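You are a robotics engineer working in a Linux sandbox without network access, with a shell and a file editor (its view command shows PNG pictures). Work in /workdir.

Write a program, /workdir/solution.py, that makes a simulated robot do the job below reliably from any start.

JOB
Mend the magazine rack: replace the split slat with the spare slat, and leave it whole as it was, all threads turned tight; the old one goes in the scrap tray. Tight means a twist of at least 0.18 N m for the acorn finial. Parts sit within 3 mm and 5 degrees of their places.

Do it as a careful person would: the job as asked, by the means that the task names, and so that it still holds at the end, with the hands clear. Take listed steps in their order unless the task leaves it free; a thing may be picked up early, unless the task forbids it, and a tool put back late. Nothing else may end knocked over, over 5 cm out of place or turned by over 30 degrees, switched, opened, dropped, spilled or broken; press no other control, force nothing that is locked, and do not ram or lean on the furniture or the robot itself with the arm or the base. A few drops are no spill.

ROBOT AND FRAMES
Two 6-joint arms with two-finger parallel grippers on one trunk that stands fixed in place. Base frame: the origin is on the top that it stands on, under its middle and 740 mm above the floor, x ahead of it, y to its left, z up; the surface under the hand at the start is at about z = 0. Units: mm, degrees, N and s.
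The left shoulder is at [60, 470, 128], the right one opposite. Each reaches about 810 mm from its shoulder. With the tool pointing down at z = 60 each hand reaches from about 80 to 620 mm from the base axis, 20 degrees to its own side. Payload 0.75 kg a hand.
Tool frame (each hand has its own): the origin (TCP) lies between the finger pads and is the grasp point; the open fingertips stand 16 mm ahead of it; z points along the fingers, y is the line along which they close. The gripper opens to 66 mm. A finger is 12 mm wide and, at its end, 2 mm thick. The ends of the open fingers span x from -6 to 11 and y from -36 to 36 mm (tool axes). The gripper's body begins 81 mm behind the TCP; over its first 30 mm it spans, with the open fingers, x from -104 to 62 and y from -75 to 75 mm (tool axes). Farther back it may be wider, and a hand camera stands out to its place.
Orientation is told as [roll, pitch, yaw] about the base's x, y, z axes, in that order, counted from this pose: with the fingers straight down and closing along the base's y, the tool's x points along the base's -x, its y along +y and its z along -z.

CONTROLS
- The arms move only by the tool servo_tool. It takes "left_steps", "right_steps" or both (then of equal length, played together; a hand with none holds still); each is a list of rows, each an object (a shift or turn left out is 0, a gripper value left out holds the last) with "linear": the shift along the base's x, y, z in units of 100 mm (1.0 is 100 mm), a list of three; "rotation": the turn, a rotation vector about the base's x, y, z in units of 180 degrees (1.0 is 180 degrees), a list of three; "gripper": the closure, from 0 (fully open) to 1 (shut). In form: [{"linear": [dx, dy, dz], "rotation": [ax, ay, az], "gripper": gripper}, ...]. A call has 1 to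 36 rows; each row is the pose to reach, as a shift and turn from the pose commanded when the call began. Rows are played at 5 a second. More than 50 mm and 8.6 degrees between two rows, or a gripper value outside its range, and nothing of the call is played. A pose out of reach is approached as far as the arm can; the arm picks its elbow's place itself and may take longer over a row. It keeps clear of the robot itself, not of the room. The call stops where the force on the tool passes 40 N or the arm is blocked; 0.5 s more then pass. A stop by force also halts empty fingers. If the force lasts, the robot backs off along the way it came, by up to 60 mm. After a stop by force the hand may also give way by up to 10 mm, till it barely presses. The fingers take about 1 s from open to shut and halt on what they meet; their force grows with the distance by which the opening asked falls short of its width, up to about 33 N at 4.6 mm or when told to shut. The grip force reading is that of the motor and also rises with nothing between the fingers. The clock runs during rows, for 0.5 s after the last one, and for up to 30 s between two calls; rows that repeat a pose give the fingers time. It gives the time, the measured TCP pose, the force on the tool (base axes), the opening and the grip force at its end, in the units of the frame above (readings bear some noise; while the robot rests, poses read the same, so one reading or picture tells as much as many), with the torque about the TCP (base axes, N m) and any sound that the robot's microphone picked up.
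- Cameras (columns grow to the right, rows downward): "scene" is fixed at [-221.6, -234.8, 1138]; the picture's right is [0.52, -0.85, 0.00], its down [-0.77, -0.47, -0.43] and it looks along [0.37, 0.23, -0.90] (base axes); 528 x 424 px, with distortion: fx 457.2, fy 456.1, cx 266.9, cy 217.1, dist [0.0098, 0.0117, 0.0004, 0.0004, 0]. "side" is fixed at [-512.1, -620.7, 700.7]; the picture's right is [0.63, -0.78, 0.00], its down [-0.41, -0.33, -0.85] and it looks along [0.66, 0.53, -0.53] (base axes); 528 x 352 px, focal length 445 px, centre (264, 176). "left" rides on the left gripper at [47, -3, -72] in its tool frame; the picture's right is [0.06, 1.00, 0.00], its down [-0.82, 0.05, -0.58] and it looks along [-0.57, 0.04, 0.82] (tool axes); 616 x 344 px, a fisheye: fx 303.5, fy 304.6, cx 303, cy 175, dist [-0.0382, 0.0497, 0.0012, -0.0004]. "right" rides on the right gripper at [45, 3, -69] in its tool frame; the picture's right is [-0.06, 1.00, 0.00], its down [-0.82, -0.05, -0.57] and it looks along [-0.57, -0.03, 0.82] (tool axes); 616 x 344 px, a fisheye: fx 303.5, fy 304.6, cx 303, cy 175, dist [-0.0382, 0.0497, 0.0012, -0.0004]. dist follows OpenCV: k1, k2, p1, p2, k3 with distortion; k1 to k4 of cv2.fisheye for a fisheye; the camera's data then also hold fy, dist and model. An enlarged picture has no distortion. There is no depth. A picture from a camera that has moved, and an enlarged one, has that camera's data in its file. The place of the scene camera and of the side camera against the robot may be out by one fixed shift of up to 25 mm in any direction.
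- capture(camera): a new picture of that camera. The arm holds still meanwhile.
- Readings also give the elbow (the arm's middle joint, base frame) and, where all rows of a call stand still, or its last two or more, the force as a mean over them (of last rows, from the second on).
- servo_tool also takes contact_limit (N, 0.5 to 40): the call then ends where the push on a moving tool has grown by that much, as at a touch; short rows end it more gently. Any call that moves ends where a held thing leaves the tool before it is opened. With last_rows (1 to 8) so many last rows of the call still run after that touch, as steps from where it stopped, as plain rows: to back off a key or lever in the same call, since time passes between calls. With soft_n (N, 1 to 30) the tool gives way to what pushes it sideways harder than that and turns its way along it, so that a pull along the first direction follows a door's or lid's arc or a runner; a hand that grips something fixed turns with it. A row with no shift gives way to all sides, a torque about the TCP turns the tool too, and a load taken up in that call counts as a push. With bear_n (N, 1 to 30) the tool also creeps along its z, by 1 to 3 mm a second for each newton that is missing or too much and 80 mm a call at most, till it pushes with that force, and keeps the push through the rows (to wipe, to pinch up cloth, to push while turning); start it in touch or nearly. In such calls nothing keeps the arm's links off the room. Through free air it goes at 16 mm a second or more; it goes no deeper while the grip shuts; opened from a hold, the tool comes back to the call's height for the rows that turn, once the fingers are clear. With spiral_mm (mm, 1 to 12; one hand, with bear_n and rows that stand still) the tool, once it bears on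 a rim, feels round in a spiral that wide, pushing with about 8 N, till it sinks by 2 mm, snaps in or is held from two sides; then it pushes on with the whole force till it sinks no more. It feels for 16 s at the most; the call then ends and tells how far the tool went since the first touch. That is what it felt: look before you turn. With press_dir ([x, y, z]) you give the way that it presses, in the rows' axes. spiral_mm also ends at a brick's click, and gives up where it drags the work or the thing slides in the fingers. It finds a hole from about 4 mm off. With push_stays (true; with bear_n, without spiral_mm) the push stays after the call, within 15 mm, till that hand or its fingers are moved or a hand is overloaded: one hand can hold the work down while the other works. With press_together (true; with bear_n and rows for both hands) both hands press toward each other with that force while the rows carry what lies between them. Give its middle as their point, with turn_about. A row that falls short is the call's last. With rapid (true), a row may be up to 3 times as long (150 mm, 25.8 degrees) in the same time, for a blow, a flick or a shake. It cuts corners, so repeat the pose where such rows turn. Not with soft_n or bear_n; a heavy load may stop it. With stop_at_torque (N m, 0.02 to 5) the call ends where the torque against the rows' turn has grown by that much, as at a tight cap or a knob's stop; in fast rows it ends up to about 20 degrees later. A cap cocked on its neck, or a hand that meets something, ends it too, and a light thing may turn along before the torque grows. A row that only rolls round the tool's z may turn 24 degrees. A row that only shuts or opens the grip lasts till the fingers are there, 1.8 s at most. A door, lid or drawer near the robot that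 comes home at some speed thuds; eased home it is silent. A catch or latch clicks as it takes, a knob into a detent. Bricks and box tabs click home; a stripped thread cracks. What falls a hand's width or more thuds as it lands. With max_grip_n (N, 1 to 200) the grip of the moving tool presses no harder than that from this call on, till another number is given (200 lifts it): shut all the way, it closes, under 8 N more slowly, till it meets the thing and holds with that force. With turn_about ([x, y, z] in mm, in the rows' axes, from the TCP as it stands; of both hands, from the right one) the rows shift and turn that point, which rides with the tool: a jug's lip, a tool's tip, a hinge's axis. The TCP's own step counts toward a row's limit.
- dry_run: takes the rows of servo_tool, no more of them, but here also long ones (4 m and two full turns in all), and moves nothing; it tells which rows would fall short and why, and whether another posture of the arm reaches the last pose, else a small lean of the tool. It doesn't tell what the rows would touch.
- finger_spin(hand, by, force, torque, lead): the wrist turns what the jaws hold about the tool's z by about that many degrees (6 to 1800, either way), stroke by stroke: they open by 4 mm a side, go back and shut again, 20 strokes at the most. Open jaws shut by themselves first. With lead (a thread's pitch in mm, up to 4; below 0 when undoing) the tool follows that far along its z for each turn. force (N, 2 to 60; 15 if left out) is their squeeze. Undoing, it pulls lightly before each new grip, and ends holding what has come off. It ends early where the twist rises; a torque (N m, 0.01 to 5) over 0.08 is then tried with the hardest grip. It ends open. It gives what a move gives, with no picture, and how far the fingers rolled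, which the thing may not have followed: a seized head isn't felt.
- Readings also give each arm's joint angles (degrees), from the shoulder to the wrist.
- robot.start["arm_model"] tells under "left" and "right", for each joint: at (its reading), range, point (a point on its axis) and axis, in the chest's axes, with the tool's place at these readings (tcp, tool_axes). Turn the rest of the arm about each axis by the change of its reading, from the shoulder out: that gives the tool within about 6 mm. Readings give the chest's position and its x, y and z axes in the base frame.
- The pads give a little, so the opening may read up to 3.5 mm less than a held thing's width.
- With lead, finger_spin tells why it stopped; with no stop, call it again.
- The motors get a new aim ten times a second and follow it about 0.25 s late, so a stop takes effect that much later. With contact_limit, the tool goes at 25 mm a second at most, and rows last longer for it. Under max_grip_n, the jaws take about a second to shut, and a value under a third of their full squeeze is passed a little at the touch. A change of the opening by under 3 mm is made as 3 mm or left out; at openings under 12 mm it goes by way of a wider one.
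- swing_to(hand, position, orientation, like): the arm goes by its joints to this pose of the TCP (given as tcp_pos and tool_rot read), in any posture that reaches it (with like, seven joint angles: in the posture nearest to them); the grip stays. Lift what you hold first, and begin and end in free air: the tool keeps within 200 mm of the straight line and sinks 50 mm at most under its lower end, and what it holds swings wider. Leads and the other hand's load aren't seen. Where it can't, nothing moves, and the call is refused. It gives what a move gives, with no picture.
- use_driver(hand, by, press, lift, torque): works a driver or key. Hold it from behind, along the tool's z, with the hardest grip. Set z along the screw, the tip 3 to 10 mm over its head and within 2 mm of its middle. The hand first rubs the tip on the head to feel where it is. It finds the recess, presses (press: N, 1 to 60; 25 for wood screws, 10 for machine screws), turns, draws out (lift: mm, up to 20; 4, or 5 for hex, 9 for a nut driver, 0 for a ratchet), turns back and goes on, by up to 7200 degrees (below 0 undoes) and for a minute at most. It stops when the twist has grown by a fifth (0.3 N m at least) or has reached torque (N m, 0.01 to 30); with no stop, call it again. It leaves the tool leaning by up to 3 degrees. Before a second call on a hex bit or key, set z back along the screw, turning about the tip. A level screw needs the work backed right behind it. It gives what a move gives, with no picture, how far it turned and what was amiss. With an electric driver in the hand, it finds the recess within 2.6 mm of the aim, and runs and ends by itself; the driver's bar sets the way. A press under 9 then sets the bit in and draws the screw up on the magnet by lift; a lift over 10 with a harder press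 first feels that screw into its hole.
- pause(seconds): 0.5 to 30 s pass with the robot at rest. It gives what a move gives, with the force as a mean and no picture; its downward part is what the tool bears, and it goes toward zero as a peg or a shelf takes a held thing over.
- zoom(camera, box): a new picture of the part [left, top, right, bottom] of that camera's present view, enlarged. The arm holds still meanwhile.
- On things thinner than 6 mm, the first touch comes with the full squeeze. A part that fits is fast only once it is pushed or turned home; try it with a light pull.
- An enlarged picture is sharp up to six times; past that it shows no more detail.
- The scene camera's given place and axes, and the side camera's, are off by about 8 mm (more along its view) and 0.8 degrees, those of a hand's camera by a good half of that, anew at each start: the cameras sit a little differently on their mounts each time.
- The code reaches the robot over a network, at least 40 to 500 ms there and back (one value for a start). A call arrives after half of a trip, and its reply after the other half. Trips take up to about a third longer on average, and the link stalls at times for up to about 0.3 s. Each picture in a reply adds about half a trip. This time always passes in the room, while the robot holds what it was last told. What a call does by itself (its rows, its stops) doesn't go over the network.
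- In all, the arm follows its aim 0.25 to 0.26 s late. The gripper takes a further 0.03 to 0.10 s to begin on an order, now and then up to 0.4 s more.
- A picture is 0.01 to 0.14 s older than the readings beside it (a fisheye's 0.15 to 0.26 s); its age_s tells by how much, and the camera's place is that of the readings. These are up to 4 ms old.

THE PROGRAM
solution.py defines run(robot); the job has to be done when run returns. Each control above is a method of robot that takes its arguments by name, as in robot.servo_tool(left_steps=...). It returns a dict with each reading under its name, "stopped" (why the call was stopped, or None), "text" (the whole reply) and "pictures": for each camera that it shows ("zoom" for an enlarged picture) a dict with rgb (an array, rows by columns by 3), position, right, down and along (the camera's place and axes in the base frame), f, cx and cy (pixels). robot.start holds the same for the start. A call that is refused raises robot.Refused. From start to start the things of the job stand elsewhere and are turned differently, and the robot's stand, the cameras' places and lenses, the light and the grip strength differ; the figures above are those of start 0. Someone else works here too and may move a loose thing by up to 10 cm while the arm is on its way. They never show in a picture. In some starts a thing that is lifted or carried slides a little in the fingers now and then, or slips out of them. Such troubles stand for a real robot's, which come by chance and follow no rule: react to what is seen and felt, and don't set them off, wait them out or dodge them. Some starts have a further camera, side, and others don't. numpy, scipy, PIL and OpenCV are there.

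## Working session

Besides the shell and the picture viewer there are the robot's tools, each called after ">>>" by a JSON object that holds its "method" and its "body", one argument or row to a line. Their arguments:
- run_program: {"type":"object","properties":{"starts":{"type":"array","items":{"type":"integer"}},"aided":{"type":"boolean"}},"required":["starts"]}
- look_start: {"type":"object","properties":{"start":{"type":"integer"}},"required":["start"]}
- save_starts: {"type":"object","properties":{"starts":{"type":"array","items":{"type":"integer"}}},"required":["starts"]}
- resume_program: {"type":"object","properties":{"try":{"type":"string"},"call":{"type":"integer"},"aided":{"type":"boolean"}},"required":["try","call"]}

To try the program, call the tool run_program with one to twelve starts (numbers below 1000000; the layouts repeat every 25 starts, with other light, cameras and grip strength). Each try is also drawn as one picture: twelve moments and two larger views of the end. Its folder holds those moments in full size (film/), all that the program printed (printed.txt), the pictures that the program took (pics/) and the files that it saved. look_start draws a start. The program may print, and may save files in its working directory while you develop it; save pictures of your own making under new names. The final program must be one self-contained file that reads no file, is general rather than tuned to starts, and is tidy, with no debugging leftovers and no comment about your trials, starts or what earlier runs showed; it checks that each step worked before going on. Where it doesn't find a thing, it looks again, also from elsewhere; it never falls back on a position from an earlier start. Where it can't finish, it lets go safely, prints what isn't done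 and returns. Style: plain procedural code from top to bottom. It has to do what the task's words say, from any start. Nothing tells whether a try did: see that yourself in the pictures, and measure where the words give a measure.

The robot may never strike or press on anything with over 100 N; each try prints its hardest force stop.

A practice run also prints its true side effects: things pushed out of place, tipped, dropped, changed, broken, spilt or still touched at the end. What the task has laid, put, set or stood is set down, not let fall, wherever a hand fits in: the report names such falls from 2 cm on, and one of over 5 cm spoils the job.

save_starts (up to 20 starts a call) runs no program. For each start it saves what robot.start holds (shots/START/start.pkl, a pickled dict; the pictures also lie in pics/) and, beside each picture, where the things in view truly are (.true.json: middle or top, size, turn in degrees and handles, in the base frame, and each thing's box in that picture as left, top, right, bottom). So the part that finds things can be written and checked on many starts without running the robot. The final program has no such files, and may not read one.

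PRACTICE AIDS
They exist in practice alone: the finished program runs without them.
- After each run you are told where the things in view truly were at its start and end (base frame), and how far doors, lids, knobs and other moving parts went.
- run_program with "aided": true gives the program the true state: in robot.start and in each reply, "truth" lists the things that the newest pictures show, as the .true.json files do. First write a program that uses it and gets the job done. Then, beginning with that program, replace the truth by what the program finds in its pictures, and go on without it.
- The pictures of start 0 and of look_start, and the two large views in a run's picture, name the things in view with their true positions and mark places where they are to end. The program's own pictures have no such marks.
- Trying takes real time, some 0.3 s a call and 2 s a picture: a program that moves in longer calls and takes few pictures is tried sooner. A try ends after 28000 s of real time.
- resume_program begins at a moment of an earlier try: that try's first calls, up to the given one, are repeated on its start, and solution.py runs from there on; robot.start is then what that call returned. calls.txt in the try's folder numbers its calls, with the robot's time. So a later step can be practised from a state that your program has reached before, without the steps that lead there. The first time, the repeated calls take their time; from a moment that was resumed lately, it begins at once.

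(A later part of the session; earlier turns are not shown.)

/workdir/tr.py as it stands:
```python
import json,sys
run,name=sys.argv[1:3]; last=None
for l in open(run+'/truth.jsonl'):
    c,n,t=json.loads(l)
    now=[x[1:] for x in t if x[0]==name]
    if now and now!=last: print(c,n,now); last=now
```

>>> {"method": "run_program", "body": {
  "starts": [2,8,9,10,11,12,13,14,15,16,18,19],
  "aided": true
}}

```text
start 2: the program ran to its end; ended at 1206 s after 749 calls; force stops 0; side effects: none; picture: runs/028_start2/film.png
truly, at the start (base frame, mm): ash slat middle [78.0, -50.0, 56.0], turned -90.0 degrees; ash slat middle [78.0, -50.0, 81.0], turned -90.0 degrees; spare slat middle [140.0, -295.0, 12.0], turned 5.0 degrees; ash slat middle [78.0, -50.0, 131.0], turned -90.0 degrees; ash slat middle [78.0, -50.0, 156.0], turned -90.0 degrees; ash slat middle [78.0, -50.0, 181.0], turned -90.0 degrees; top rail middle [78.0, -50.0, 204.0], turned -90.0 degrees; acorn finial middle [78.0, 86.0, 231.0], turned -90.0 degrees; acorn finial middle [78.0, -186.0, 231.0], turned -90.0 degrees; split slat middle [78.0, -50.0, 106.0], turned -90.0 degrees; scrap top [130.0, 260.0, 4.0], turned -90.0 degrees; leaflet middle [469.0, -336.0, 133.0], turned -91.0 degrees; magazine rack middle [141.0, -50.0, 125.0], turned -90.0 degrees; carpenter pencil middle [539.0, 457.0, 4.0], turned -84.0 degrees; scrap tray middle [130.0, 260.0, 18.0], turned -90.0 degrees
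truly, at the end (base frame, mm): ash slat middle [78.0, -52.0, 56.0], turned -90.0 degrees; ash slat middle [78.0, -52.0, 81.0], turned -90.0 degrees; spare slat middle [78.0, -52.0, 106.0], turned -90.0 degrees; ash slat middle [78.0, -52.0, 131.0], turned -90.0 degrees; ash slat middle [78.0, -52.0, 156.0], turned -90.0 degrees; ash slat middle [78.0, -52.0, 181.0], turned -90.0 degrees; top rail middle [78.0, -52.0, 204.0], turned -90.0 degrees; acorn finial middle [77.0, 84.0, 231.0], turned -111.0 degrees; acorn finial middle [78.0, -188.0, 231.0], turned 25.0 degrees; split slat middle [127.0, 260.0, 16.0], turned 180.0 degrees; scrap top [130.0, 260.0, 4.0], turned -90.0 degrees; leaflet middle [469.0, -336.0, 133.0], turned -91.0 degrees; scrap tray middle [130.0, 260.0, 18.0], turned -90.0 degrees; magazine rack middle [141.0, -52.0, 125.0], turned -90.0 degrees
The rack is mended.

start 8: the program ran to its end; ended at 1273 s after 850 calls; force stops 0; side effects: none; picture: runs/028_start8/film.png
truly, at the start (base frame, mm): ash slat middle [128.0, -50.0, 56.0], turned -90.0 degrees; ash slat middle [128.0, -50.0, 81.0], turned -90.0 degrees; spare slat middle [248.0, -274.0, 12.0], turned 168.0 degrees; ash slat middle [128.0, -50.0, 131.0], turned -90.0 degrees; ash slat middle [128.0, -50.0, 156.0], turned -90.0 degrees; ash slat middle [128.0, -50.0, 181.0], turned -90.0 degrees; top rail middle [128.0, -50.0, 204.0], turned -90.0 degrees; acorn finial middle [128.0, 86.0, 231.0], turned -90.0 degrees; acorn finial middle [128.0, -186.0, 231.0], turned -90.0 degrees; split slat middle [128.0, -50.0, 106.0], turned -90.0 degrees; scrap top [180.0, 260.0, 4.0], turned -90.0 degrees; magazine rack middle [191.0, -50.0, 125.0],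 turned -90.0 degrees; leaflet middle [520.0, -453.0, 133.0], turned -89.0 degrees; scrap tray middle [180.0, 260.0, 18.0], turned -90.0 degrees
truly, at the end (base frame, mm): ash slat middle [128.0, -50.0, 56.0], turned -90.0 degrees; ash slat middle [128.0, -50.0, 81.0], turned -90.0 degrees; spare slat middle [128.0, -50.0, 106.0], turned 90.0 degrees; ash slat middle [128.0, -51.0, 131.0], turned -90.0 degrees; ash slat middle [128.0, -50.0, 156.0], turned -90.0 degrees; ash slat middle [128.0, -51.0, 181.0], turned -90.0 degrees; top rail middle [128.0, -51.0, 204.0], turned -90.0 degrees; acorn finial middle [127.0, 86.0, 231.0], turned -113.0 degrees; acorn finial middle [128.0, -186.0, 231.0], turned 29.0 degrees; split slat middle [174.0, 263.0, 16.0], turned 180.0 degrees; scrap top [180.0, 260.0, 4.0], turned -90.0 degrees; scrap tray middle [180.0, 260.0, 18.0], turned -90.0 degrees; leaflet middle [520.0, -453.0, 133.0], turned -89.0 degrees; magazine rack middle [191.0, -50.0, 125.0], turned -90.0 degrees
The rack is mended.

start 9: the program ran to its end; ended at 1359 s after 783 calls; force stops 0; side effects: none; picture: runs/028_start9/film.png
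truly, at the start (base frame, mm): ash slat middle [128.0, -100.0, 56.0], turned -90.0 degrees; ash slat middle [128.0, -100.0, 81.0], turned -90.0 degrees; spare slat middle [323.0, -295.0, 12.0], turned -86.0 degrees; ash slat middle [128.0, -100.0, 131.0], turned -90.0 degrees; ash slat middle [128.0, -100.0, 156.0], turned -90.0 degrees; ash slat middle [128.0, -100.0, 181.0], turned -90.0 degrees; top rail middle [128.0, -100.0, 204.0], turned -90.0 degrees; acorn finial middle [128.0, 36.0, 231.0], turned -90.0 degrees; acorn finial middle [128.0, -236.0, 231.0], turned -90.0 degrees; split slat middle [128.0, -100.0, 106.0], turned -90.0 degrees; scrap top [180.0, 210.0, 4.0], turned -90.0 degrees; magazine rack middle [191.0, -100.0, 125.0], turned -90.0 degrees; leaflet middle [492.0, -476.0, 133.0], turned -100.0 degrees; scrap tray middle [180.0, 210.0, 18.0], turned -90.0 degrees; carpenter pencil middle [589.0, 407.0, 4.0], turned -84.0 degrees
truly, at the end (base frame, mm): ash slat middle [128.0, -102.0, 56.0], turned -90.0 degrees; ash slat middle [128.0, -102.0, 81.0], turned -90.0 degrees; spare slat middle [128.0, -102.0, 106.0], turned -90.0 degrees; ash slat middle [128.0, -102.0, 131.0], turned -90.0 degrees; ash slat middle [128.0, -102.0, 156.0], turned -90.0 degrees; ash slat middle [128.0, -102.0, 181.0], turned -90.0 degrees; top rail middle [128.0, -103.0, 204.0], turned -90.0 degrees; acorn finial middle [128.0, 34.0, 231.0], turned -145.0 degrees; acorn finial middle [128.0, -238.0, 231.0], turned 51.0 degrees; split slat middle [178.0, 220.0, 16.0], turned 180.0 degrees; scrap top [180.0, 210.0, 4.0], turned -90.0 degrees; leaflet middle [492.0, -476.0, 133.0], turned -100.0 degrees; magazine rack middle [191.0, -102.0, 125.0], turned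 -90.0 degrees; scrap tray middle [180.0, 210.0, 18.0], turned -90.0 degrees
The rack is mended.

start 10: the program ran to its end; ended at 1046 s after 556 calls; force stops 0; side effects: wr frame was pushed out of place; wr slat2 is still touched; picture: runs/028_start10/film.png
truly, at the start (base frame, mm): ash slat middle [128.0, -100.0, 56.0], turned -90.0 degrees; ash slat middle [128.0, -100.0, 81.0], turned -90.0 degrees; spare slat middle [116.0, -340.0, 12.0], turned -4.0 degrees; ash slat middle [128.0, -100.0, 131.0], turned -90.0 degrees; ash slat middle [128.0, -100.0, 156.0], turned -90.0 degrees; ash slat middle [128.0, -100.0, 181.0], turned -90.0 degrees; top rail middle [128.0, -100.0, 204.0], turned -90.0 degrees; acorn finial middle [128.0, 36.0, 231.0], turned -90.0 degrees; acorn finial middle [128.0, -236.0, 231.0], turned -90.0 degrees; split slat middle [128.0, -100.0, 106.0], turned -90.0 degrees; scrap top [180.0, 210.0, 4.0], turned -90.0 degrees; leaflet middle [416.0, -369.0, 133.0], turned -96.0 degrees; magazine rack middle [191.0, -100.0, 125.0], turned -90.0 degrees
truly, at the end (base frame, mm): ash slat middle [196.0, -24.0, 56.0], turned -98.0 degrees; ash slat middle [196.0, -24.0, 81.0], turned -98.0 degrees; spare slat middle [263.0, -391.0, 327.0], turned -140.0 degrees; ash slat middle [218.0, 331.0, 12.0], turned 180.0 degrees; ash slat middle [410.0, 153.0, 12.0], turned -90.0 degrees; ash slat middle [364.0, 439.0, 12.0], turned 0.0 degrees; top rail middle [469.0, 245.0, 8.0], turned -90.0 degrees; acorn finial middle [386.0, 333.0, 19.0], turned -126.0 degrees; acorn finial middle [255.0, -274.0, 19.0], turned -91.0 degrees; split slat middle [182.0, 220.0, 16.0], turned -180.0 degrees; scrap top [180.0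, 210.0, 4.0], turned -90.0 degrees; leaflet middle [416.0, -369.0, 133.0], turned -96.0 degrees; scrap tray middle [180.0, 210.0, 18.0], turned -90.0 degrees; magazine rack middle [258.0, -33.0, 125.0], turned -98.0 degrees
Trying to take off the top rail: the top rail slipped out of the fingers
Trying to take off the top rail: the top rail slipped out of the fingers
Trying to take off the top rail: the top rail slipped out of the fingers
Trying to fit the spare slat: the right arm could not move on: fell short
Trying to fit the spare slat: the right arm could not move on: out of reach
Trying to fit the spare slat: the right arm could not move on: out of reach
Trying to fit the spare slat: the right arm could not move on: out of reach
Trying to fit the spare slat: the right arm could not move on: out of reach
Trying to fit the spare slat: the right arm could not move on: out of reach
Trying to leave the hands clear: the right arm could not move on: out of reach
Trying to leave the hands clear: the right arm could not move on: out of reach
Trying to leave the hands clear: the right arm could not move on: out of reach
Trying to leave the hands clear: the right arm could not move on: out of reach
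Trying to leave the hands clear: the right arm could not move on: out of reach
Trying to leave the hands clear: the right arm could not move on: out of reach
Not done: fit the spare slat; fit the number 4 slat; fit the number 5 slat; fit the number 6 slat; fit the top rail; fit the left finial; fit the right finial; slide the rack back

start 11: the program ran to its end; ended at 1604 s after 792 calls; force stops 0; side effects: none; picture: runs/028_start11/film.png
truly, at the start (base frame, mm): ash slat middle [128.0, -100.0, 56.0], turned -90.0 degrees; ash slat middle [128.0, -100.0, 81.0], turned -90.0 degrees; spare slat middle [104.0, -324.0, 12.0], turned 180.0 degrees; ash slat middle [128.0, -100.0, 131.0], turned -90.0 degrees; ash slat middle [128.0, -100.0, 156.0], turned -90.0 degrees; ash slat middle [128.0, -100.0, 181.0], turned -90.0 degrees; top rail middle [128.0, -100.0, 204.0], turned -90.0 degrees; acorn finial middle [128.0, 36.0, 231.0], turned -90.0 degrees; acorn finial middle [128.0, -236.0, 231.0], turned -90.0 degrees; split slat middle [128.0, -100.0, 106.0], turned -90.0 degrees; scrap top [180.0, 210.0, 4.0], turned -90.0 degrees; magazine rack middle [191.0, -100.0, 125.0], turned -90.0 degrees; leaflet middle [424.0, -514.0, 133.0], turned -93.0 degrees
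truly, at the end (base frame, mm): ash slat middle [127.0, -98.0, 56.0], turned -90.0 degrees; ash slat middle [127.0, -98.0, 81.0], turned -90.0 degrees; spare slat middle [127.0, -97.0, 106.0], turned 90.0 degrees; ash slat middle [127.0, -98.0, 131.0], turned -90.0 degrees; ash slat middle [127.0, -98.0, 156.0], turned -90.0 degrees; ash slat middle [127.0, -98.0, 181.0], turned -90.0 degrees; top rail middle [127.0, -98.0, 204.0], turned -90.0 degrees; acorn finial middle [127.0, 38.0, 231.0], turned -140.0 degrees; acorn finial middle [127.0, -234.0, 231.0], turned 57.0 degrees; split slat middle [179.0, 221.0, 16.0], turned 180.0 degrees; scrap top [180.0, 210.0, 4.0], turned -90.0 degrees; leaflet middle [424.0, -514.0, 133.0], turned -93.0 degrees; magazine rack middle [190.0, -98.0, 125.0], turned -90.0 degrees; scrap tray middle [180.0, 210.0, 18.0], turned -90.0 degrees
The rack is mended.

start 12: the program ran to its end; ended at 1197 s after 758 calls; force stops 0; side effects: none; picture: runs/028_start12/film.png
truly, at the start (base frame, mm): ash slat middle [78.0, -100.0, 56.0], turned -90.0 degrees; ash slat middle [78.0, -100.0, 81.0], turned -90.0 degrees; spare slat middle [78.0, -330.0, 12.0], turned -10.0 degrees; ash slat middle [78.0, -100.0, 131.0], turned -90.0 degrees; ash slat middle [78.0, -100.0, 156.0], turned -90.0 degrees; ash slat middle [78.0, -100.0, 181.0], turned -90.0 degrees; top rail middle [78.0, -100.0, 204.0], turned -90.0 degrees; acorn finial middle [78.0, 36.0, 231.0], turned -90.0 degrees; acorn finial middle [78.0, -236.0, 231.0], turned -90.0 degrees; split slat middle [78.0, -100.0, 106.0], turned -90.0 degrees; scrap top [130.0, 210.0, 4.0], turned -90.0 degrees; leaflet middle [414.0, -437.0, 133.0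], turned -96.0 degrees; magazine rack middle [141.0, -100.0, 125.0], turned -90.0 degrees; carpenter pencil middle [539.0, 407.0, 4.0], turned -84.0 degrees
truly, at the end (base frame, mm): ash slat middle [78.0, -98.0, 56.0], turned -90.0 degrees; ash slat middle [77.0, -98.0, 81.0], turned -90.0 degrees; spare slat middle [78.0, -98.0, 106.0], turned -90.0 degrees; ash slat middle [78.0, -98.0, 131.0], turned -90.0 degrees; ash slat middle [78.0, -98.0, 156.0], turned -90.0 degrees; ash slat middle [78.0, -98.0, 181.0], turned -90.0 degrees; top rail middle [78.0, -99.0, 204.0], turned -90.0 degrees; acorn finial middle [78.0, 38.0, 231.0], turned -101.0 degrees; acorn finial middle [77.0, -234.0, 231.0], turned -7.0 degrees; split slat middle [126.0, 222.0, 16.0], turned 180.0 degrees; scrap top [130.0, 210.0, 4.0], turned -90.0 degrees; leaflet middle [414.0, -437.0, 133.0], turned -96.0 degrees; magazine rack middle [141.0, -99.0, 125.0], turned -90.0 degrees; scrap tray middle [130.0, 210.0, 18.0], turned -90.0 degrees; carpenter pencil middle [539.0, 407.0, 4.0], turned -84.0 degrees
The rack is mended.

start 13: the program ran to its end; ended at 1479 s after 769 calls; force stops 0; side effects: none; picture: runs/028_start13/film.png
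truly, at the start (base frame, mm): ash slat middle [128.0, -100.0, 56.0], turned -90.0 degrees; ash slat middle [128.0, -100.0, 81.0], turned -90.0 degrees; spare slat middle [126.0, -319.0, 12.0], turned 175.0 degrees; ash slat middle [128.0, -100.0, 131.0], turned -90.0 degrees; ash slat middle [128.0, -100.0, 156.0], turned -90.0 degrees; ash slat middle [128.0, -100.0, 181.0], turned -90.0 degrees; top rail middle [128.0, -100.0, 204.0], turned -90.0 degrees; acorn finial middle [128.0, 36.0, 231.0], turned -90.0 degrees; acorn finial middle [128.0, -236.0, 231.0], turned -90.0 degrees; split slat middle [128.0, -100.0, 106.0], turned -90.0 degrees; scrap top [180.0, 210.0, 4.0], turned -90.0 degrees; magazine rack middle [191.0, -100.0, 125.0], turned -90.0 degrees; leaflet middle [523.0, -506.0, 133.0], turned -93.0 degrees
truly, at the end (base frame, mm): ash slat middle [126.0, -100.0, 56.0], turned -90.0 degrees; ash slat middle [127.0, -100.0, 81.0], turned -90.0 degrees; spare slat middle [127.0, -99.0, 106.0], turned 90.0 degrees; ash slat middle [127.0, -100.0, 131.0], turned -90.0 degrees; ash slat middle [127.0, -100.0, 156.0], turned -90.0 degrees; ash slat middle [127.0, -100.0, 181.0], turned -90.0 degrees; top rail middle [127.0, -100.0, 204.0], turned -90.0 degrees; acorn finial middle [126.0, 36.0, 231.0], turned -137.0 degrees; acorn finial middle [127.0, -236.0, 231.0], turned 56.0 degrees; split slat middle [180.0, 221.0, 16.0], turned 180.0 degrees; scrap top [180.0, 210.0, 4.0], turned -90.0 degrees; leaflet middle [523.0, -506.0, 133.0], turned -93.0 degrees; magazine rack middle [189.0, -100.0, 125.0], turned -90.0 degrees; scrap tray middle [180.0, 210.0, 18.0], turned -90.0 degrees
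The rack is mended.

start 14: the program ran to its end; ended at 1232 s after 733 calls; force stops 0; side effects: none; picture: runs/028_start14/film.png
truly, at the start (base frame, mm): ash slat middle [78.0, -50.0, 56.0], turned -90.0 degrees; ash slat middle [78.0, -50.0, 81.0], turned -90.0 degrees; spare slat middle [110.0, -304.0, 12.0], turned 13.0 degrees; ash slat middle [78.0, -50.0, 131.0], turned -90.0 degrees; ash slat middle [78.0, -50.0, 156.0], turned -90.0 degrees; ash slat middle [78.0, -50.0, 181.0], turned -90.0 degrees; top rail middle [78.0, -50.0, 204.0], turned -90.0 degrees; acorn finial middle [78.0, 86.0, 231.0], turned -90.0 degrees; acorn finial middle [78.0, -186.0, 231.0], turned -90.0 degrees; split slat middle [78.0, -50.0, 106.0], turned -90.0 degrees; scrap top [130.0, 260.0, 4.0], turned -90.0 degrees; leaflet middle [450.0, -406.0, 133.0], turned -100.0 degrees; magazine rack middle [141.0, -50.0, 125.0], turned -90.0 degrees; carpenter pencil middle [539.0, 457.0, 4.0], turned -84.0 degrees; scrap tray middle [130.0, 260.0, 18.0], turned -90.0 degrees
truly, at the end (base frame, mm): ash slat middle [77.0, -51.0, 56.0], turned -90.0 degrees; ash slat middle [77.0, -51.0, 81.0], turned -90.0 degrees; spare slat middle [78.0, -51.0, 106.0], turned -90.0 degrees; ash slat middle [78.0, -52.0, 131.0], turned -90.0 degrees; ash slat middle [78.0, -52.0, 156.0], turned -90.0 degrees; ash slat middle [78.0, -52.0, 181.0], turned -90.0 degrees; top rail middle [78.0, -52.0, 204.0], turned -90.0 degrees; acorn finial middle [77.0, 85.0, 231.0], turned -112.0 degrees; acorn finial middle [78.0, -187.0, 231.0], turned 51.0 degrees; split slat middle [128.0, 259.0, 16.0], turned 180.0 degrees; scrap top [130.0, 260.0, 4.0], turned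 -90.0 degrees; leaflet middle [450.0, -406.0, 133.0], turned -100.0 degrees; scrap tray middle [130.0, 260.0, 18.0], turned -90.0 degrees; magazine rack middle [140.0, -51.0, 125.0], turned -90.0 degrees
The rack is mended.

start 15: the program ran to its end; ended at 1216 s after 797 calls; force stops 0; side effects: none; picture: runs/028_start15/film.png
truly, at the start (base frame, mm): ash slat middle [128.0, -100.0, 56.0], turned -90.0 degrees; ash slat middle [128.0, -100.0, 81.0], turned -90.0 degrees; spare slat middle [176.0, -330.0, 12.0], turned 179.0 degrees; ash slat middle [128.0, -100.0, 131.0], turned -90.0 degrees; ash slat middle [128.0, -100.0, 156.0], turned -90.0 degrees; ash slat middle [128.0, -100.0, 181.0], turned -90.0 degrees; top rail middle [128.0, -100.0, 204.0], turned -90.0 degrees; acorn finial middle [128.0, 36.0, 231.0], turned -90.0 degrees; acorn finial middle [128.0, -236.0, 231.0], turned -90.0 degrees; split slat middle [128.0, -100.0, 106.0], turned -90.0 degrees; scrap top [180.0, 210.0, 4.0], turned -90.0 degrees; leaflet middle [474.0, -434.0, 133.0], turned -87.0 degrees; magazine rack middle [191.0, -100.0, 125.0], turned -90.0 degrees
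truly, at the end (base frame, mm): ash slat middle [126.0, -101.0, 56.0], turned -90.0 degrees; ash slat middle [126.0, -100.0, 81.0], turned -90.0 degrees; spare slat middle [126.0, -100.0, 106.0], turned 90.0 degrees; ash slat middle [126.0, -101.0, 131.0], turned -90.0 degrees; ash slat middle [127.0, -101.0, 156.0], turned -90.0 degrees; ash slat middle [127.0, -101.0, 181.0], turned -90.0 degrees; top rail middle [127.0, -101.0, 204.0], turned -90.0 degrees; acorn finial middle [127.0, 35.0, 231.0], turned -112.0 degrees; acorn finial middle [126.0, -237.0, 231.0], turned 28.0 degrees; split slat middle [176.0, 225.0, 16.0], turned 180.0 degrees; scrap top [180.0, 210.0, 4.0], turned -90.0 degrees; leaflet middle [474.0, -434.0, 133.0], turned -87.0 degrees; magazine rack middle [189.0, -101.0, 125.0], turned -90.0 degrees; scrap tray middle [180.0, 210.0, 18.0], turned -90.0 degrees
The rack is mended.

start 16: the program ran to its end; ended at 914 s after 499 calls; force stops 0; side effects: wr frame was pushed out of place; picture: runs/028_start16/film.png
truly, at the start (base frame, mm): ash slat middle [78.0, -50.0, 56.0], turned -90.0 degrees; ash slat middle [78.0, -50.0, 81.0], turned -90.0 degrees; spare slat middle [52.0, -336.0, 12.0], turned 11.0 degrees; ash slat middle [78.0, -50.0, 131.0], turned -90.0 degrees; ash slat middle [78.0, -50.0, 156.0], turned -90.0 degrees; ash slat middle [78.0, -50.0, 181.0], turned -90.0 degrees; top rail middle [78.0, -50.0, 204.0], turned -90.0 degrees; acorn finial middle [78.0, 86.0, 231.0], turned -90.0 degrees; acorn finial middle [78.0, -186.0, 231.0], turned -90.0 degrees; split slat middle [78.0, -50.0, 106.0], turned -90.0 degrees; scrap top [130.0, 260.0, 4.0], turned -90.0 degrees; leaflet middle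 [348.0, -441.0, 133.0], turned -92.0 degrees; carpenter pencil middle [539.0, 457.0, 4.0], turned -84.0 degrees; magazine rack middle [141.0, -50.0, 125.0], turned -90.0 degrees; scrap tray middle [130.0, 260.0, 18.0], turned -90.0 degrees
truly, at the end (base frame, mm): ash slat middle [194.0, -15.0, 56.0], turned -91.0 degrees; ash slat middle [194.0, -15.0, 81.0], turned -91.0 degrees; spare slat middle [162.0, -8.0, 12.0], turned -82.0 degrees; ash slat middle [304.0, 377.0, 12.0], turned 0.0 degrees; ash slat middle [418.0, 153.0, 12.0], turned -79.0 degrees; ash slat middle [376.0, 426.0, 12.0], turned 0.0 degrees; top rail middle [467.0, 222.0, 8.0], turned -90.0 degrees; acorn finial middle [384.0, 316.0, 19.0], turned -123.0 degrees; acorn finial middle [132.0, -255.0, 19.0], turned 95.0 degrees; split slat middle [129.0, 258.0, 16.0], turned 180.0 degrees; scrap top [130.0, 260.0, 4.0], turned -90.0 degrees; leaflet middle [372.0, -542.0, 133.0], turned -101.0 degrees; scrap tray middle [130.0, 260.0, 18.0], turned -90.0 degrees; carpenter pencil middle [539.0, 457.0, 4.0], turned -84.0 degrees
Trying to fit the spare slat: the rack is not where it was
Trying to fit the spare slat: the rack does not slide
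Trying to fit the spare slat: there is no room to take the spare slat
Trying to fit the spare slat: there is no room to take the spare slat
Trying to fit the spare slat: there is no room to take the spare slat
Trying to fit the spare slat: there is no room to take the spare slat
Not done: fit the spare slat; fit the number 4 slat; fit the number 5 slat; fit the number 6 slat; fit the top rail; fit the left finial; fit the right finial; slide the rack back

start 18: the program ran to its end; ended at 1364 s after 729 calls; force stops 0; side effects: none; picture: runs/028_start18/film.png
truly, at the start (base frame, mm): ash slat middle [78.0, -50.0, 56.0], turned -90.0 degrees; ash slat middle [78.0, -50.0, 81.0], turned -90.0 degrees; spare slat middle [69.0, -279.0, 12.0], turned -16.0 degrees; ash slat middle [78.0, -50.0, 131.0], turned -90.0 degrees; ash slat middle [78.0, -50.0, 156.0], turned -90.0 degrees; ash slat middle [78.0, -50.0, 181.0], turned -90.0 degrees; top rail middle [78.0, -50.0, 204.0], turned -90.0 degrees; acorn finial middle [78.0, 86.0, 231.0], turned -90.0 degrees; acorn finial middle [78.0, -186.0, 231.0], turned -90.0 degrees; split slat middle [78.0, -50.0, 106.0], turned -90.0 degrees; scrap top [130.0, 260.0, 4.0], turned -90.0 degrees; leaflet middle [475.0, -406.0, 133.0], turned -89.0 degrees; magazine rack middle [141.0, -50.0, 125.0], turned -90.0 degrees; carpenter pencil middle [539.0, 457.0, 4.0], turned -84.0 degrees; scrap tray middle [130.0, 260.0, 18.0], turned -90.0 degrees
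truly, at the end (base frame, mm): ash slat middle [78.0, -51.0, 56.0], turned -90.0 degrees; ash slat middle [78.0, -50.0, 81.0], turned -90.0 degrees; spare slat middle [78.0, -50.0, 106.0], turned -90.0 degrees; ash slat middle [78.0, -51.0, 131.0], turned -90.0 degrees; ash slat middle [78.0, -51.0, 156.0], turned 90.0 degrees; ash slat middle [78.0, -51.0, 181.0], turned -90.0 degrees; top rail middle [78.0, -51.0, 204.0], turned -90.0 degrees; acorn finial middle [78.0, 85.0, 231.0], turned -117.0 degrees; acorn finial middle [78.0, -187.0, 231.0], turned 50.0 degrees; split slat middle [132.0, 256.0, 16.0], turned 180.0 degrees; scrap top [130.0, 260.0, 4.0], turned -90.0 degrees; leaflet middle [475.0, -406.0, 133.0], turned -89.0 degrees; scrap tray middle [130.0, 260.0, 18.0], turned -90.0 degrees; magazine rack middle [141.0, -51.0, 125.0], turned -90.0 degrees; carpenter pencil middle [539.0, 457.0, 4.0], turned -84.0 degrees
The rack is mended.

start 19: the program ran to its end; ended at 1231 s after 722 calls; force stops 0; side effects: none; picture: runs/028_start19/film.png
truly, at the start (base frame, mm): ash slat middle [128.0, -50.0, 56.0], turned -90.0 degrees; ash slat middle [128.0, -50.0, 81.0], turned -90.0 degrees; spare slat middle [125.0, -290.0, 12.0], turned -21.0 degrees; ash slat middle [128.0, -50.0, 131.0], turned -90.0 degrees; ash slat middle [128.0, -50.0, 156.0], turned -90.0 degrees; ash slat middle [128.0, -50.0, 181.0], turned -90.0 degrees; top rail middle [128.0, -50.0, 204.0], turned -90.0 degrees; acorn finial middle [128.0, 86.0, 231.0], turned -90.0 degrees; acorn finial middle [128.0, -186.0, 231.0], turned -90.0 degrees; split slat middle [128.0, -50.0, 106.0], turned -90.0 degrees; scrap top [180.0, 260.0, 4.0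], turned -90.0 degrees; magazine rack middle [191.0, -50.0, 125.0], turned -90.0 degrees; leaflet middle [507.0, -424.0, 133.0], turned -92.0 degrees; scrap tray middle [180.0, 260.0, 18.0], turned -90.0 degrees
truly, at the end (base frame, mm): ash slat middle [127.0, -51.0, 56.0], turned -89.0 degrees; ash slat middle [127.0, -51.0, 81.0], turned -89.0 degrees; spare slat middle [128.0, -51.0, 106.0], turned -89.0 degrees; ash slat middle [128.0, -52.0, 131.0], turned -89.0 degrees; ash slat middle [128.0, -51.0, 156.0], turned -89.0 degrees; ash slat middle [128.0, -51.0, 181.0], turned -89.0 degrees; top rail middle [128.0, -52.0, 204.0], turned -89.0 degrees; acorn finial middle [126.0, 85.0, 231.0], turned -111.0 degrees; acorn finial middle [129.0, -187.0, 231.0], turned 50.0 degrees; split slat middle [179.0, 260.0, 16.0], turned 180.0 degrees; scrap top [180.0, 260.0, 4.0], turned -90.0 degrees; leaflet middle [507.0, -424.0, 133.0], turned -92.0 degrees; scrap tray middle [180.0, 260.0, 18.0], turned -90.0 degrees; magazine rack middle [190.0, -50.0, 125.0], turned -89.0 degrees
The rack is mended.
```

```bash
cd /workdir; grep -n "STEP\|STOPPED\|SOUND\|Error" runs/028_start10/log.txt | cut -c1-200 | head -40; n=$(grep -n "fell short" runs/028_start10/log.txt | head -1 | cut -d: -f1); sed -n $((n-14)),$((n+2))p runs/028_start10/log.txt | cut -c1-220; grep -n "out of reach" -B12 runs/028_start10/log.txt | head -16 | cut -c1-200
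```

```text
1:=== STEP 1 look the job over call 0 clock 0.0
61:=== STEP 2 slide the rack into reach call 43 clock 76.7
89:=== STEP 3 take off the right finial call 63 clock 104.0
133:=== STEP 4 take off the left finial call 138 clock 255.6
178:=== STEP 5 take off the top rail call 215 clock 420.8
187:STOPPED call 227 stopped in row 26 (left hand): the held thing left the tool; the commanded pose is now the measured one
188:SOUND None ['heard: thud']
209:    raise RuntimeError(f"the {name} slipped out of the fingers")
210:RuntimeError: the top rail slipped out of the fingers
230:STOPPED call 247 stopped in row 6 (left hand): the held thing left the tool; the commanded pose is now the measured one
247:    raise RuntimeError(f"the {name} slipped out of the fingers")
248:RuntimeError: the top rail slipped out of the fingers
267:STOPPED call 265 stopped in row 6 (left hand): the held thing left the tool; the commanded pose is now the measured one
284:    raise RuntimeError(f"the {name} slipped out of the fingers")
285:RuntimeError: the top rail slipped out of the fingers
318:=== STEP 6 take off the number 6 slat call 295 clock 599.1
335:=== STEP 7 take off the number 5 slat call 311 clock 631.9
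355:=== STEP 8 take off the number 4 slat call 330 clock 668.0
372:=== STEP 9 lay the split slat in the scrap tray call 346 clock 701.9
390:=== STEP 10 fit the spare slat call 363 clock 739.9
642:    raise RuntimeError(f"the {hand} arm could not move on: {stopped}")
643:RuntimeError: the right arm could not move on: fell short
669:    raise RuntimeError(f"the {hand} arm could not move on: {stopped}")
670:RuntimeError: the right arm could not move on: out of reach
695:    raise RuntimeError(f"the {hand} arm could not move on: {stopped}")
696:RuntimeError: the right arm could not move on: out of reach
721:    raise RuntimeError(f"the {hand} arm could not move on: {stopped}")
722:RuntimeError: the right arm could not move on: out of reach
747:    raise RuntimeError(f"the {hand} arm could not move on: {stopped}")
748:RuntimeError: the right arm could not move on: out of reach
773:    raise RuntimeError(f"the {hand} arm could not move on: {stopped}")
774:RuntimeError: the right arm could not move on: out of reach
778:=== STEP 11 leave the hands clear call 534 clock 982.8
796:    raise RuntimeError(f"the {hand} arm could not move on: {stopped}")
797:RuntimeError: the right arm could not move on: out of reach
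822:    raise RuntimeError(f"the {hand} arm could not move on: {stopped}")
823:RuntimeError: the right arm could not move on: out of reach
848:    raise RuntimeError(f"the {hand} arm could not move on: {stopped}")
849:RuntimeError: the right arm could not move on: out of reach
874:    raise RuntimeError(f"the {hand} arm could not move on: {stopped}")
mv 912 r [189.9 -47.4 218.8] err [ 1.4  0.4 25.8] [ 2.9 -0.6 -0.6] dq [-0.1 -2.  -1.5 -0.2  0.4  1. ] F [-0.9, 0.0, 5.0] o 10.8  
mv 914 r [189.9 -47.4 218.8] err [ 0.7  0.5 20.3] [ 2.5 -0.8 -0.3] dq [-0.  -1.7 -1.   0.  -0.1  0.3] F [0.2, -2.6, 1.6] o 10.8  
mv 915 r [189.9 -47.4 218.8] err [ 0.6 -0.2 16.5] [ 2.  -0.7 -0.2] dq [-0.1 -1.5 -0.7 -0.  -0.1  0.1] F [0.5, -1.1, 2.3] o 10.8  
mv 916 r [189.9 -47.4 218.8] err [ 0.6 -0.3 16.1] [ 1.9 -0.7 -0.2] dq [-0.1 -1.4 -0.7 -0.1  0.   0.2] F [0.2, -0.3, 2.2] o 10.8  
mv 917 r [189.9 -47.4 218.8] err [ 0.4 -0.7 15.8] [ 1.9 -0.7 -0.3] dq [ 0.  -1.5 -0.5 -0.3 -0.1  0.5] F [-1.3, -1.6, 0.6] o 10.8  
  see 284 left camera f303 rack share 0.51 n 264 step [ 0.43  0.1   0.1  -0.02 -0.02  0.03] sur 0.5 sd [0.22 0.28 0.25 0.06 0.07 0.07] 
  see 285 left camera f303 spare slat share 0.44 n 17 step [-0.19  0.44 -0.2   0.08  0.04  0.06] sur 0.7 sd [0.82 1.31 0.8  0.45 0.61 0.37] 
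  see 286 left camera f915 rack share 0.43 n 176 step [-0.86 -0.    0.01 -0.01  0.03 -0.07] sur 1.6 sd [0.17 0.29 0.19 0.05 0.06 0.03] 
  see 287 left camera f915 spare slat share 0.38 n 46 step [-0.25 -0.22 -0.93  0.39  0.01  0.04] sur 1.3 sd [0.5  0.83 0.41 0.2  0.43 0.22] 
  see 288 right camera f303 rack share 0.37 n 23 step [ 0.57 -0.    0.18 -0.01 -0.01  0.03] sur 0.7 sd [0.81 1.03 0.37 0.12 0.13 0.18] REJECTED
  see 289 right camera f303 spare slat share 0.05 n 1 step [-0.07  0.03  0.05  0.42 -0.02 -0.03] sur 0.4 sd [0.37 1.53 0.52 0.32 1.08 0.2 ] REJECTED
  see 290 right camera f1234 rack share 0.00 n 0 step [0. 0. 0. 0. 0. 0.] sur 0.0 sd [0.99 1.05 0.63 0.13 0.15 0.19] REJECTED
  see 291 right camera f1234 spare slat share 0.10 n 6 step [0.15 0.15 0.56 0.42 0.12 0.  ] sur 0.6 sd [0.39 1.52 0.61 0.29 0.96 0.2 ] REJECTED
HOVER [-0.1  -0.14 16.08  0.67 -0.38 27.27]
mv 921 r [190.1 -47.4 219.9] err [ 1.8  0.5 18.4] [ 1.9 -0.5 -0.7] dq [-0.  -1.3 -1.3 -0.9  0.4  1.5] F [0.3, 0.3, 4.8] o 10.8 fell short ?
Traceback (most recent call last):
  File "/workdir/src/i_job.py", line 142, in persist
658-    ~~~~^^^^^^^^^^^^^^^^^^^^^^^^^^^^^^^^^^^
659-  File "/workdir/src/h_skills.py", line 244, in park
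660-    set_down(world, hand, name, parking_place(world, hand, name, keep_free))
661-    ~~~~~~~~^^^^^^^^^^^^^^^^^^^^^^^^^^^^^^^^^^^^^^^^^^^^^^^^^^^^^^^^^^^^^^^^
662-  File "/workdir/src/h_skills.py", line 233, in set_down
663-    travel(world, hand, tool_for(world, name, raised(frame, 70)), within=5)
664-    ~~~~~~^^^^^^^^^^^^^^^^^^^^^^^^^^^^^^^^^^^^^^^^^^^^^^^^^^^^^^^^^^^^^^^^^
665-  File "/workdir/src/e_motion.py", line 174, in travel
666-    reach(world, hand, *stops, goal, **options)
667-    ~~~~~^^^^^^^^^^^^^^^^^^^^^^^^^^^^^^^^^^^^^^
668-  File "/workdir/src/e_motion.py", line 153, in reach
669-    raise RuntimeError(f"the {hand} arm could not move on: {stopped}")
670:RuntimeError: the right arm could not move on: out of reach
--
684-    ~~~~^^^^^^^^^^^^^^^^^^^^^^^^^^^^^^^^^^^
685-  File "/workdir/src/h_skills.py", line 244, in park
```

```bash
cd /workdir && grep -n "STEP\|STOPPED\|SOUND\|Error\|PLAN" runs/028_start16/log.txt | cut -c1-200 | head -40; python3 tr.py runs/028_start16 leaflet; python3 tr.py runs/028_start16 "spare slat"; python3 tr.py runs/028_start16 "magazine rack" | tail -20
```

```text
1:=== STEP 1 look the job over call 0 clock 0.0
63:=== STEP 2 slide the rack into reach call 43 clock 75.0
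64:PLAN 30.67569 left [(array([134.54, -24.33]), np.float64(-0.0037032594322427333)), (array([194.,  -4.]), np.float64(0.0))]
98:=== STEP 3 take off the right finial call 67 clock 112.9
144:=== STEP 4 take off the left finial call 143 clock 256.6
187:=== STEP 5 take off the top rail call 217 clock 404.5
206:=== STEP 6 take off the number 6 slat call 236 clock 444.4
228:=== STEP 7 take off the number 5 slat call 257 clock 481.8
249:=== STEP 8 take off the number 4 slat call 277 clock 517.4
266:=== STEP 9 lay the split slat in the scrap tray call 293 clock 549.2
287:=== STEP 10 fit the spare slat call 313 clock 589.2
400:    raise RuntimeError("the rack is not where it was")
401:RuntimeError: the rack is not where it was
412:PLAN -30.030497 right [(array([310.86,  12.  ]), np.float64(0.0)), (array([198.,  12.]), np.float64(0.0))]
454:    raise RuntimeError("the rack does not slide")
455:RuntimeError: the rack does not slide
461:PLAN -0.01790157 right [(array([194.  , -59.12]), np.float64(8.102908649432443)), (array([194.,  -8.]), np.float64(0.0))]
566:    raise RuntimeError(f"there is no room to take the {name}")
567:RuntimeError: there is no room to take the spare slat
584:    raise RuntimeError(f"there is no room to take the {name}")
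585:RuntimeError: there is no room to take the spare slat
602:    raise RuntimeError(f"there is no room to take the {name}")
603:RuntimeError: there is no room to take the spare slat
620:    raise RuntimeError(f"there is no room to take the {name}")
621:RuntimeError: there is no room to take the spare slat
625:=== STEP 11 leave the hands clear call 496 clock 907.4
628:=== STEP 12 leave the hands clear call 496 clock 907.4
1 0 [[[348.0, -441.0, 133.0], -92.0, 0]]
326 105 [[[372.0, -541.0, 133.0], -101.0, 0]]
410 166 [[[372.0, -542.0, 133.0], -101.0, 0]]
1 0 [[[52.0, -336.0, 12.0], 11.0, 0]]
323 104 [[[53.0, -335.0, 53.0], 11.0, 1]]
325 105 [[[205.0, -223.0, 240.0], -114.0, 27]]
326 105 [[[199.0, -365.0, 158.0], 88.0, 5]]
327 105 [[[199.0, -364.0, 77.0], 88.0, 5]]
328 105 [[[199.0, -365.0, 77.0], 88.0, 5]]
330 107 [[[199.0, -366.0, 21.0], 89.0, 4]]
331 107 [[[201.0, -365.0, 12.0], 89.0, 1]]
333 107 [[[201.0, -365.0, 12.0], 89.0, 0]]
345 111 [[[203.0, -365.0, 13.0], 88.0, 0]]
346 111 [[[202.0, -365.0, 54.0], 89.0, 0]]
349 112 [[[203.0, -364.0, 55.0], 89.0, 1]]
350 112 [[[220.0, -61.0, 277.0], -117.0, 6]]
351 112 [[[198.0, -10.0, 248.0], -91.0, 1]]
352 112 [[[197.0, -11.0, 250.0], -91.0, 1]]
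353 112 [[[199.0, -12.0, 254.0], -91.0, 1]]
354 112 [[[199.0, -12.0, 255.0], -91.0, 1]]
355 114 [[[199.0, -11.0, 255.0], -91.0, 1]]
357 118 [[[199.0, -11.0, 256.0], -91.0, 1]]
360 124 [[[199.0, -11.0, 256.0], -91.0, 2]]
361 126 [[[199.0, -11.0, 257.0], -91.0, 2]]
362 128 [[[199.0, -11.0, 212.0], -91.0, 1]]
363 128 [[[199.0, -12.0, 214.0], -91.0, 1]]
364 128 [[[198.0, -11.0, 215.0], -91.0, 1]]
365 128 [[[199.0, -10.0, 216.0], -91.0, 0]]
366 128 [[[198.0, -11.0, 215.0], -91.0, 1]]
371 136 [[[199.0, -10.0, 213.0], -90.0, 1]]
372 136 [[[199.0, -9.0, 212.0], -90.0, 1]]
373 136 [[[198.0, -9.0, 213.0], -90.0, 1]]
374 136 [[[197.0, -7.0, 213.0], -90.0, 0]]
375 136 [[[199.0, -9.0, 214.0], -91.0, 1]]
377 138 [[[199.0, -10.0, 214.0], -91.0, 1]]
380 144 [[[199.0, -11.0, 199.0], -91.0, 1]]
384 150 [[[199.0, -11.0, 198.0], -91.0, 1]]
385 152 [[[199.0, -8.0, 100.0], -91.0, 1]]
387 154 [[[199.0, -9.0, 99.0], -91.0, 1]]
389 156 [[[198.0, -8.0, 12.0], -91.0, 0]]
442 172 [[[191.0, -8.0, 12.0], -87.0, 0]]
443 172 [[[185.0, -8.0, 12.0], -84.0, 0]]
444 172 [[[168.0, -10.0, 12.0], -79.0, 0]]
449 173 [[[166.0, -10.0, 12.0], -80.0, 0]]
450 173 [[[165.0, -10.0, 12.0], -81.0, 0]]
451 174 [[[162.0, -9.0, 12.0], -82.0, 0]]
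452 174 [[[162.0, -8.0, 12.0], -82.0, 0]]
416 167 [[[369.0, -105.0, 125.0], -63.0, 0]]
417 167 [[[371.0, -95.0, 125.0], -65.0, 0]]
418 167 [[[372.0, -82.0, 125.0], -68.0, 0]]
419 167 [[[374.0, -70.0, 125.0], -71.0, 0]]
420 167 [[[375.0, -61.0, 125.0], -74.0, 0]]
421 167 [[[377.0, -46.0, 125.0], -77.0, 0]]
424 167 [[[361.0, -57.0, 125.0], -82.0, 0]]
439 172 [[[351.0, -61.0, 125.0], -83.0, 0]]
440 172 [[[329.0, -60.0, 125.0], -82.0, 0]]
441 172 [[[312.0, -58.0, 125.0], -82.0, 0]]
442 172 [[[289.0, -55.0, 125.0], -82.0, 0]]
443 172 [[[277.0, -58.0, 125.0], -83.0, 0]]
444 172 [[[257.0, -58.0, 125.0], -81.0, 0]]
446 173 [[[259.0, -54.0, 125.0], -82.0, 0]]
447 173 [[[261.0, -39.0, 125.0], -84.0, 0]]
448 173 [[[261.0, -28.0, 125.0], -86.0, 0]]
449 173 [[[261.0, -18.0, 125.0], -89.0, 0]]
450 173 [[[260.0, -17.0, 125.0], -89.0, 0]]
451 174 [[[257.0, -16.0, 125.0], -90.0, 0]]
452 174 [[[257.0, -16.0, 125.0], -91.0, 0]]
```

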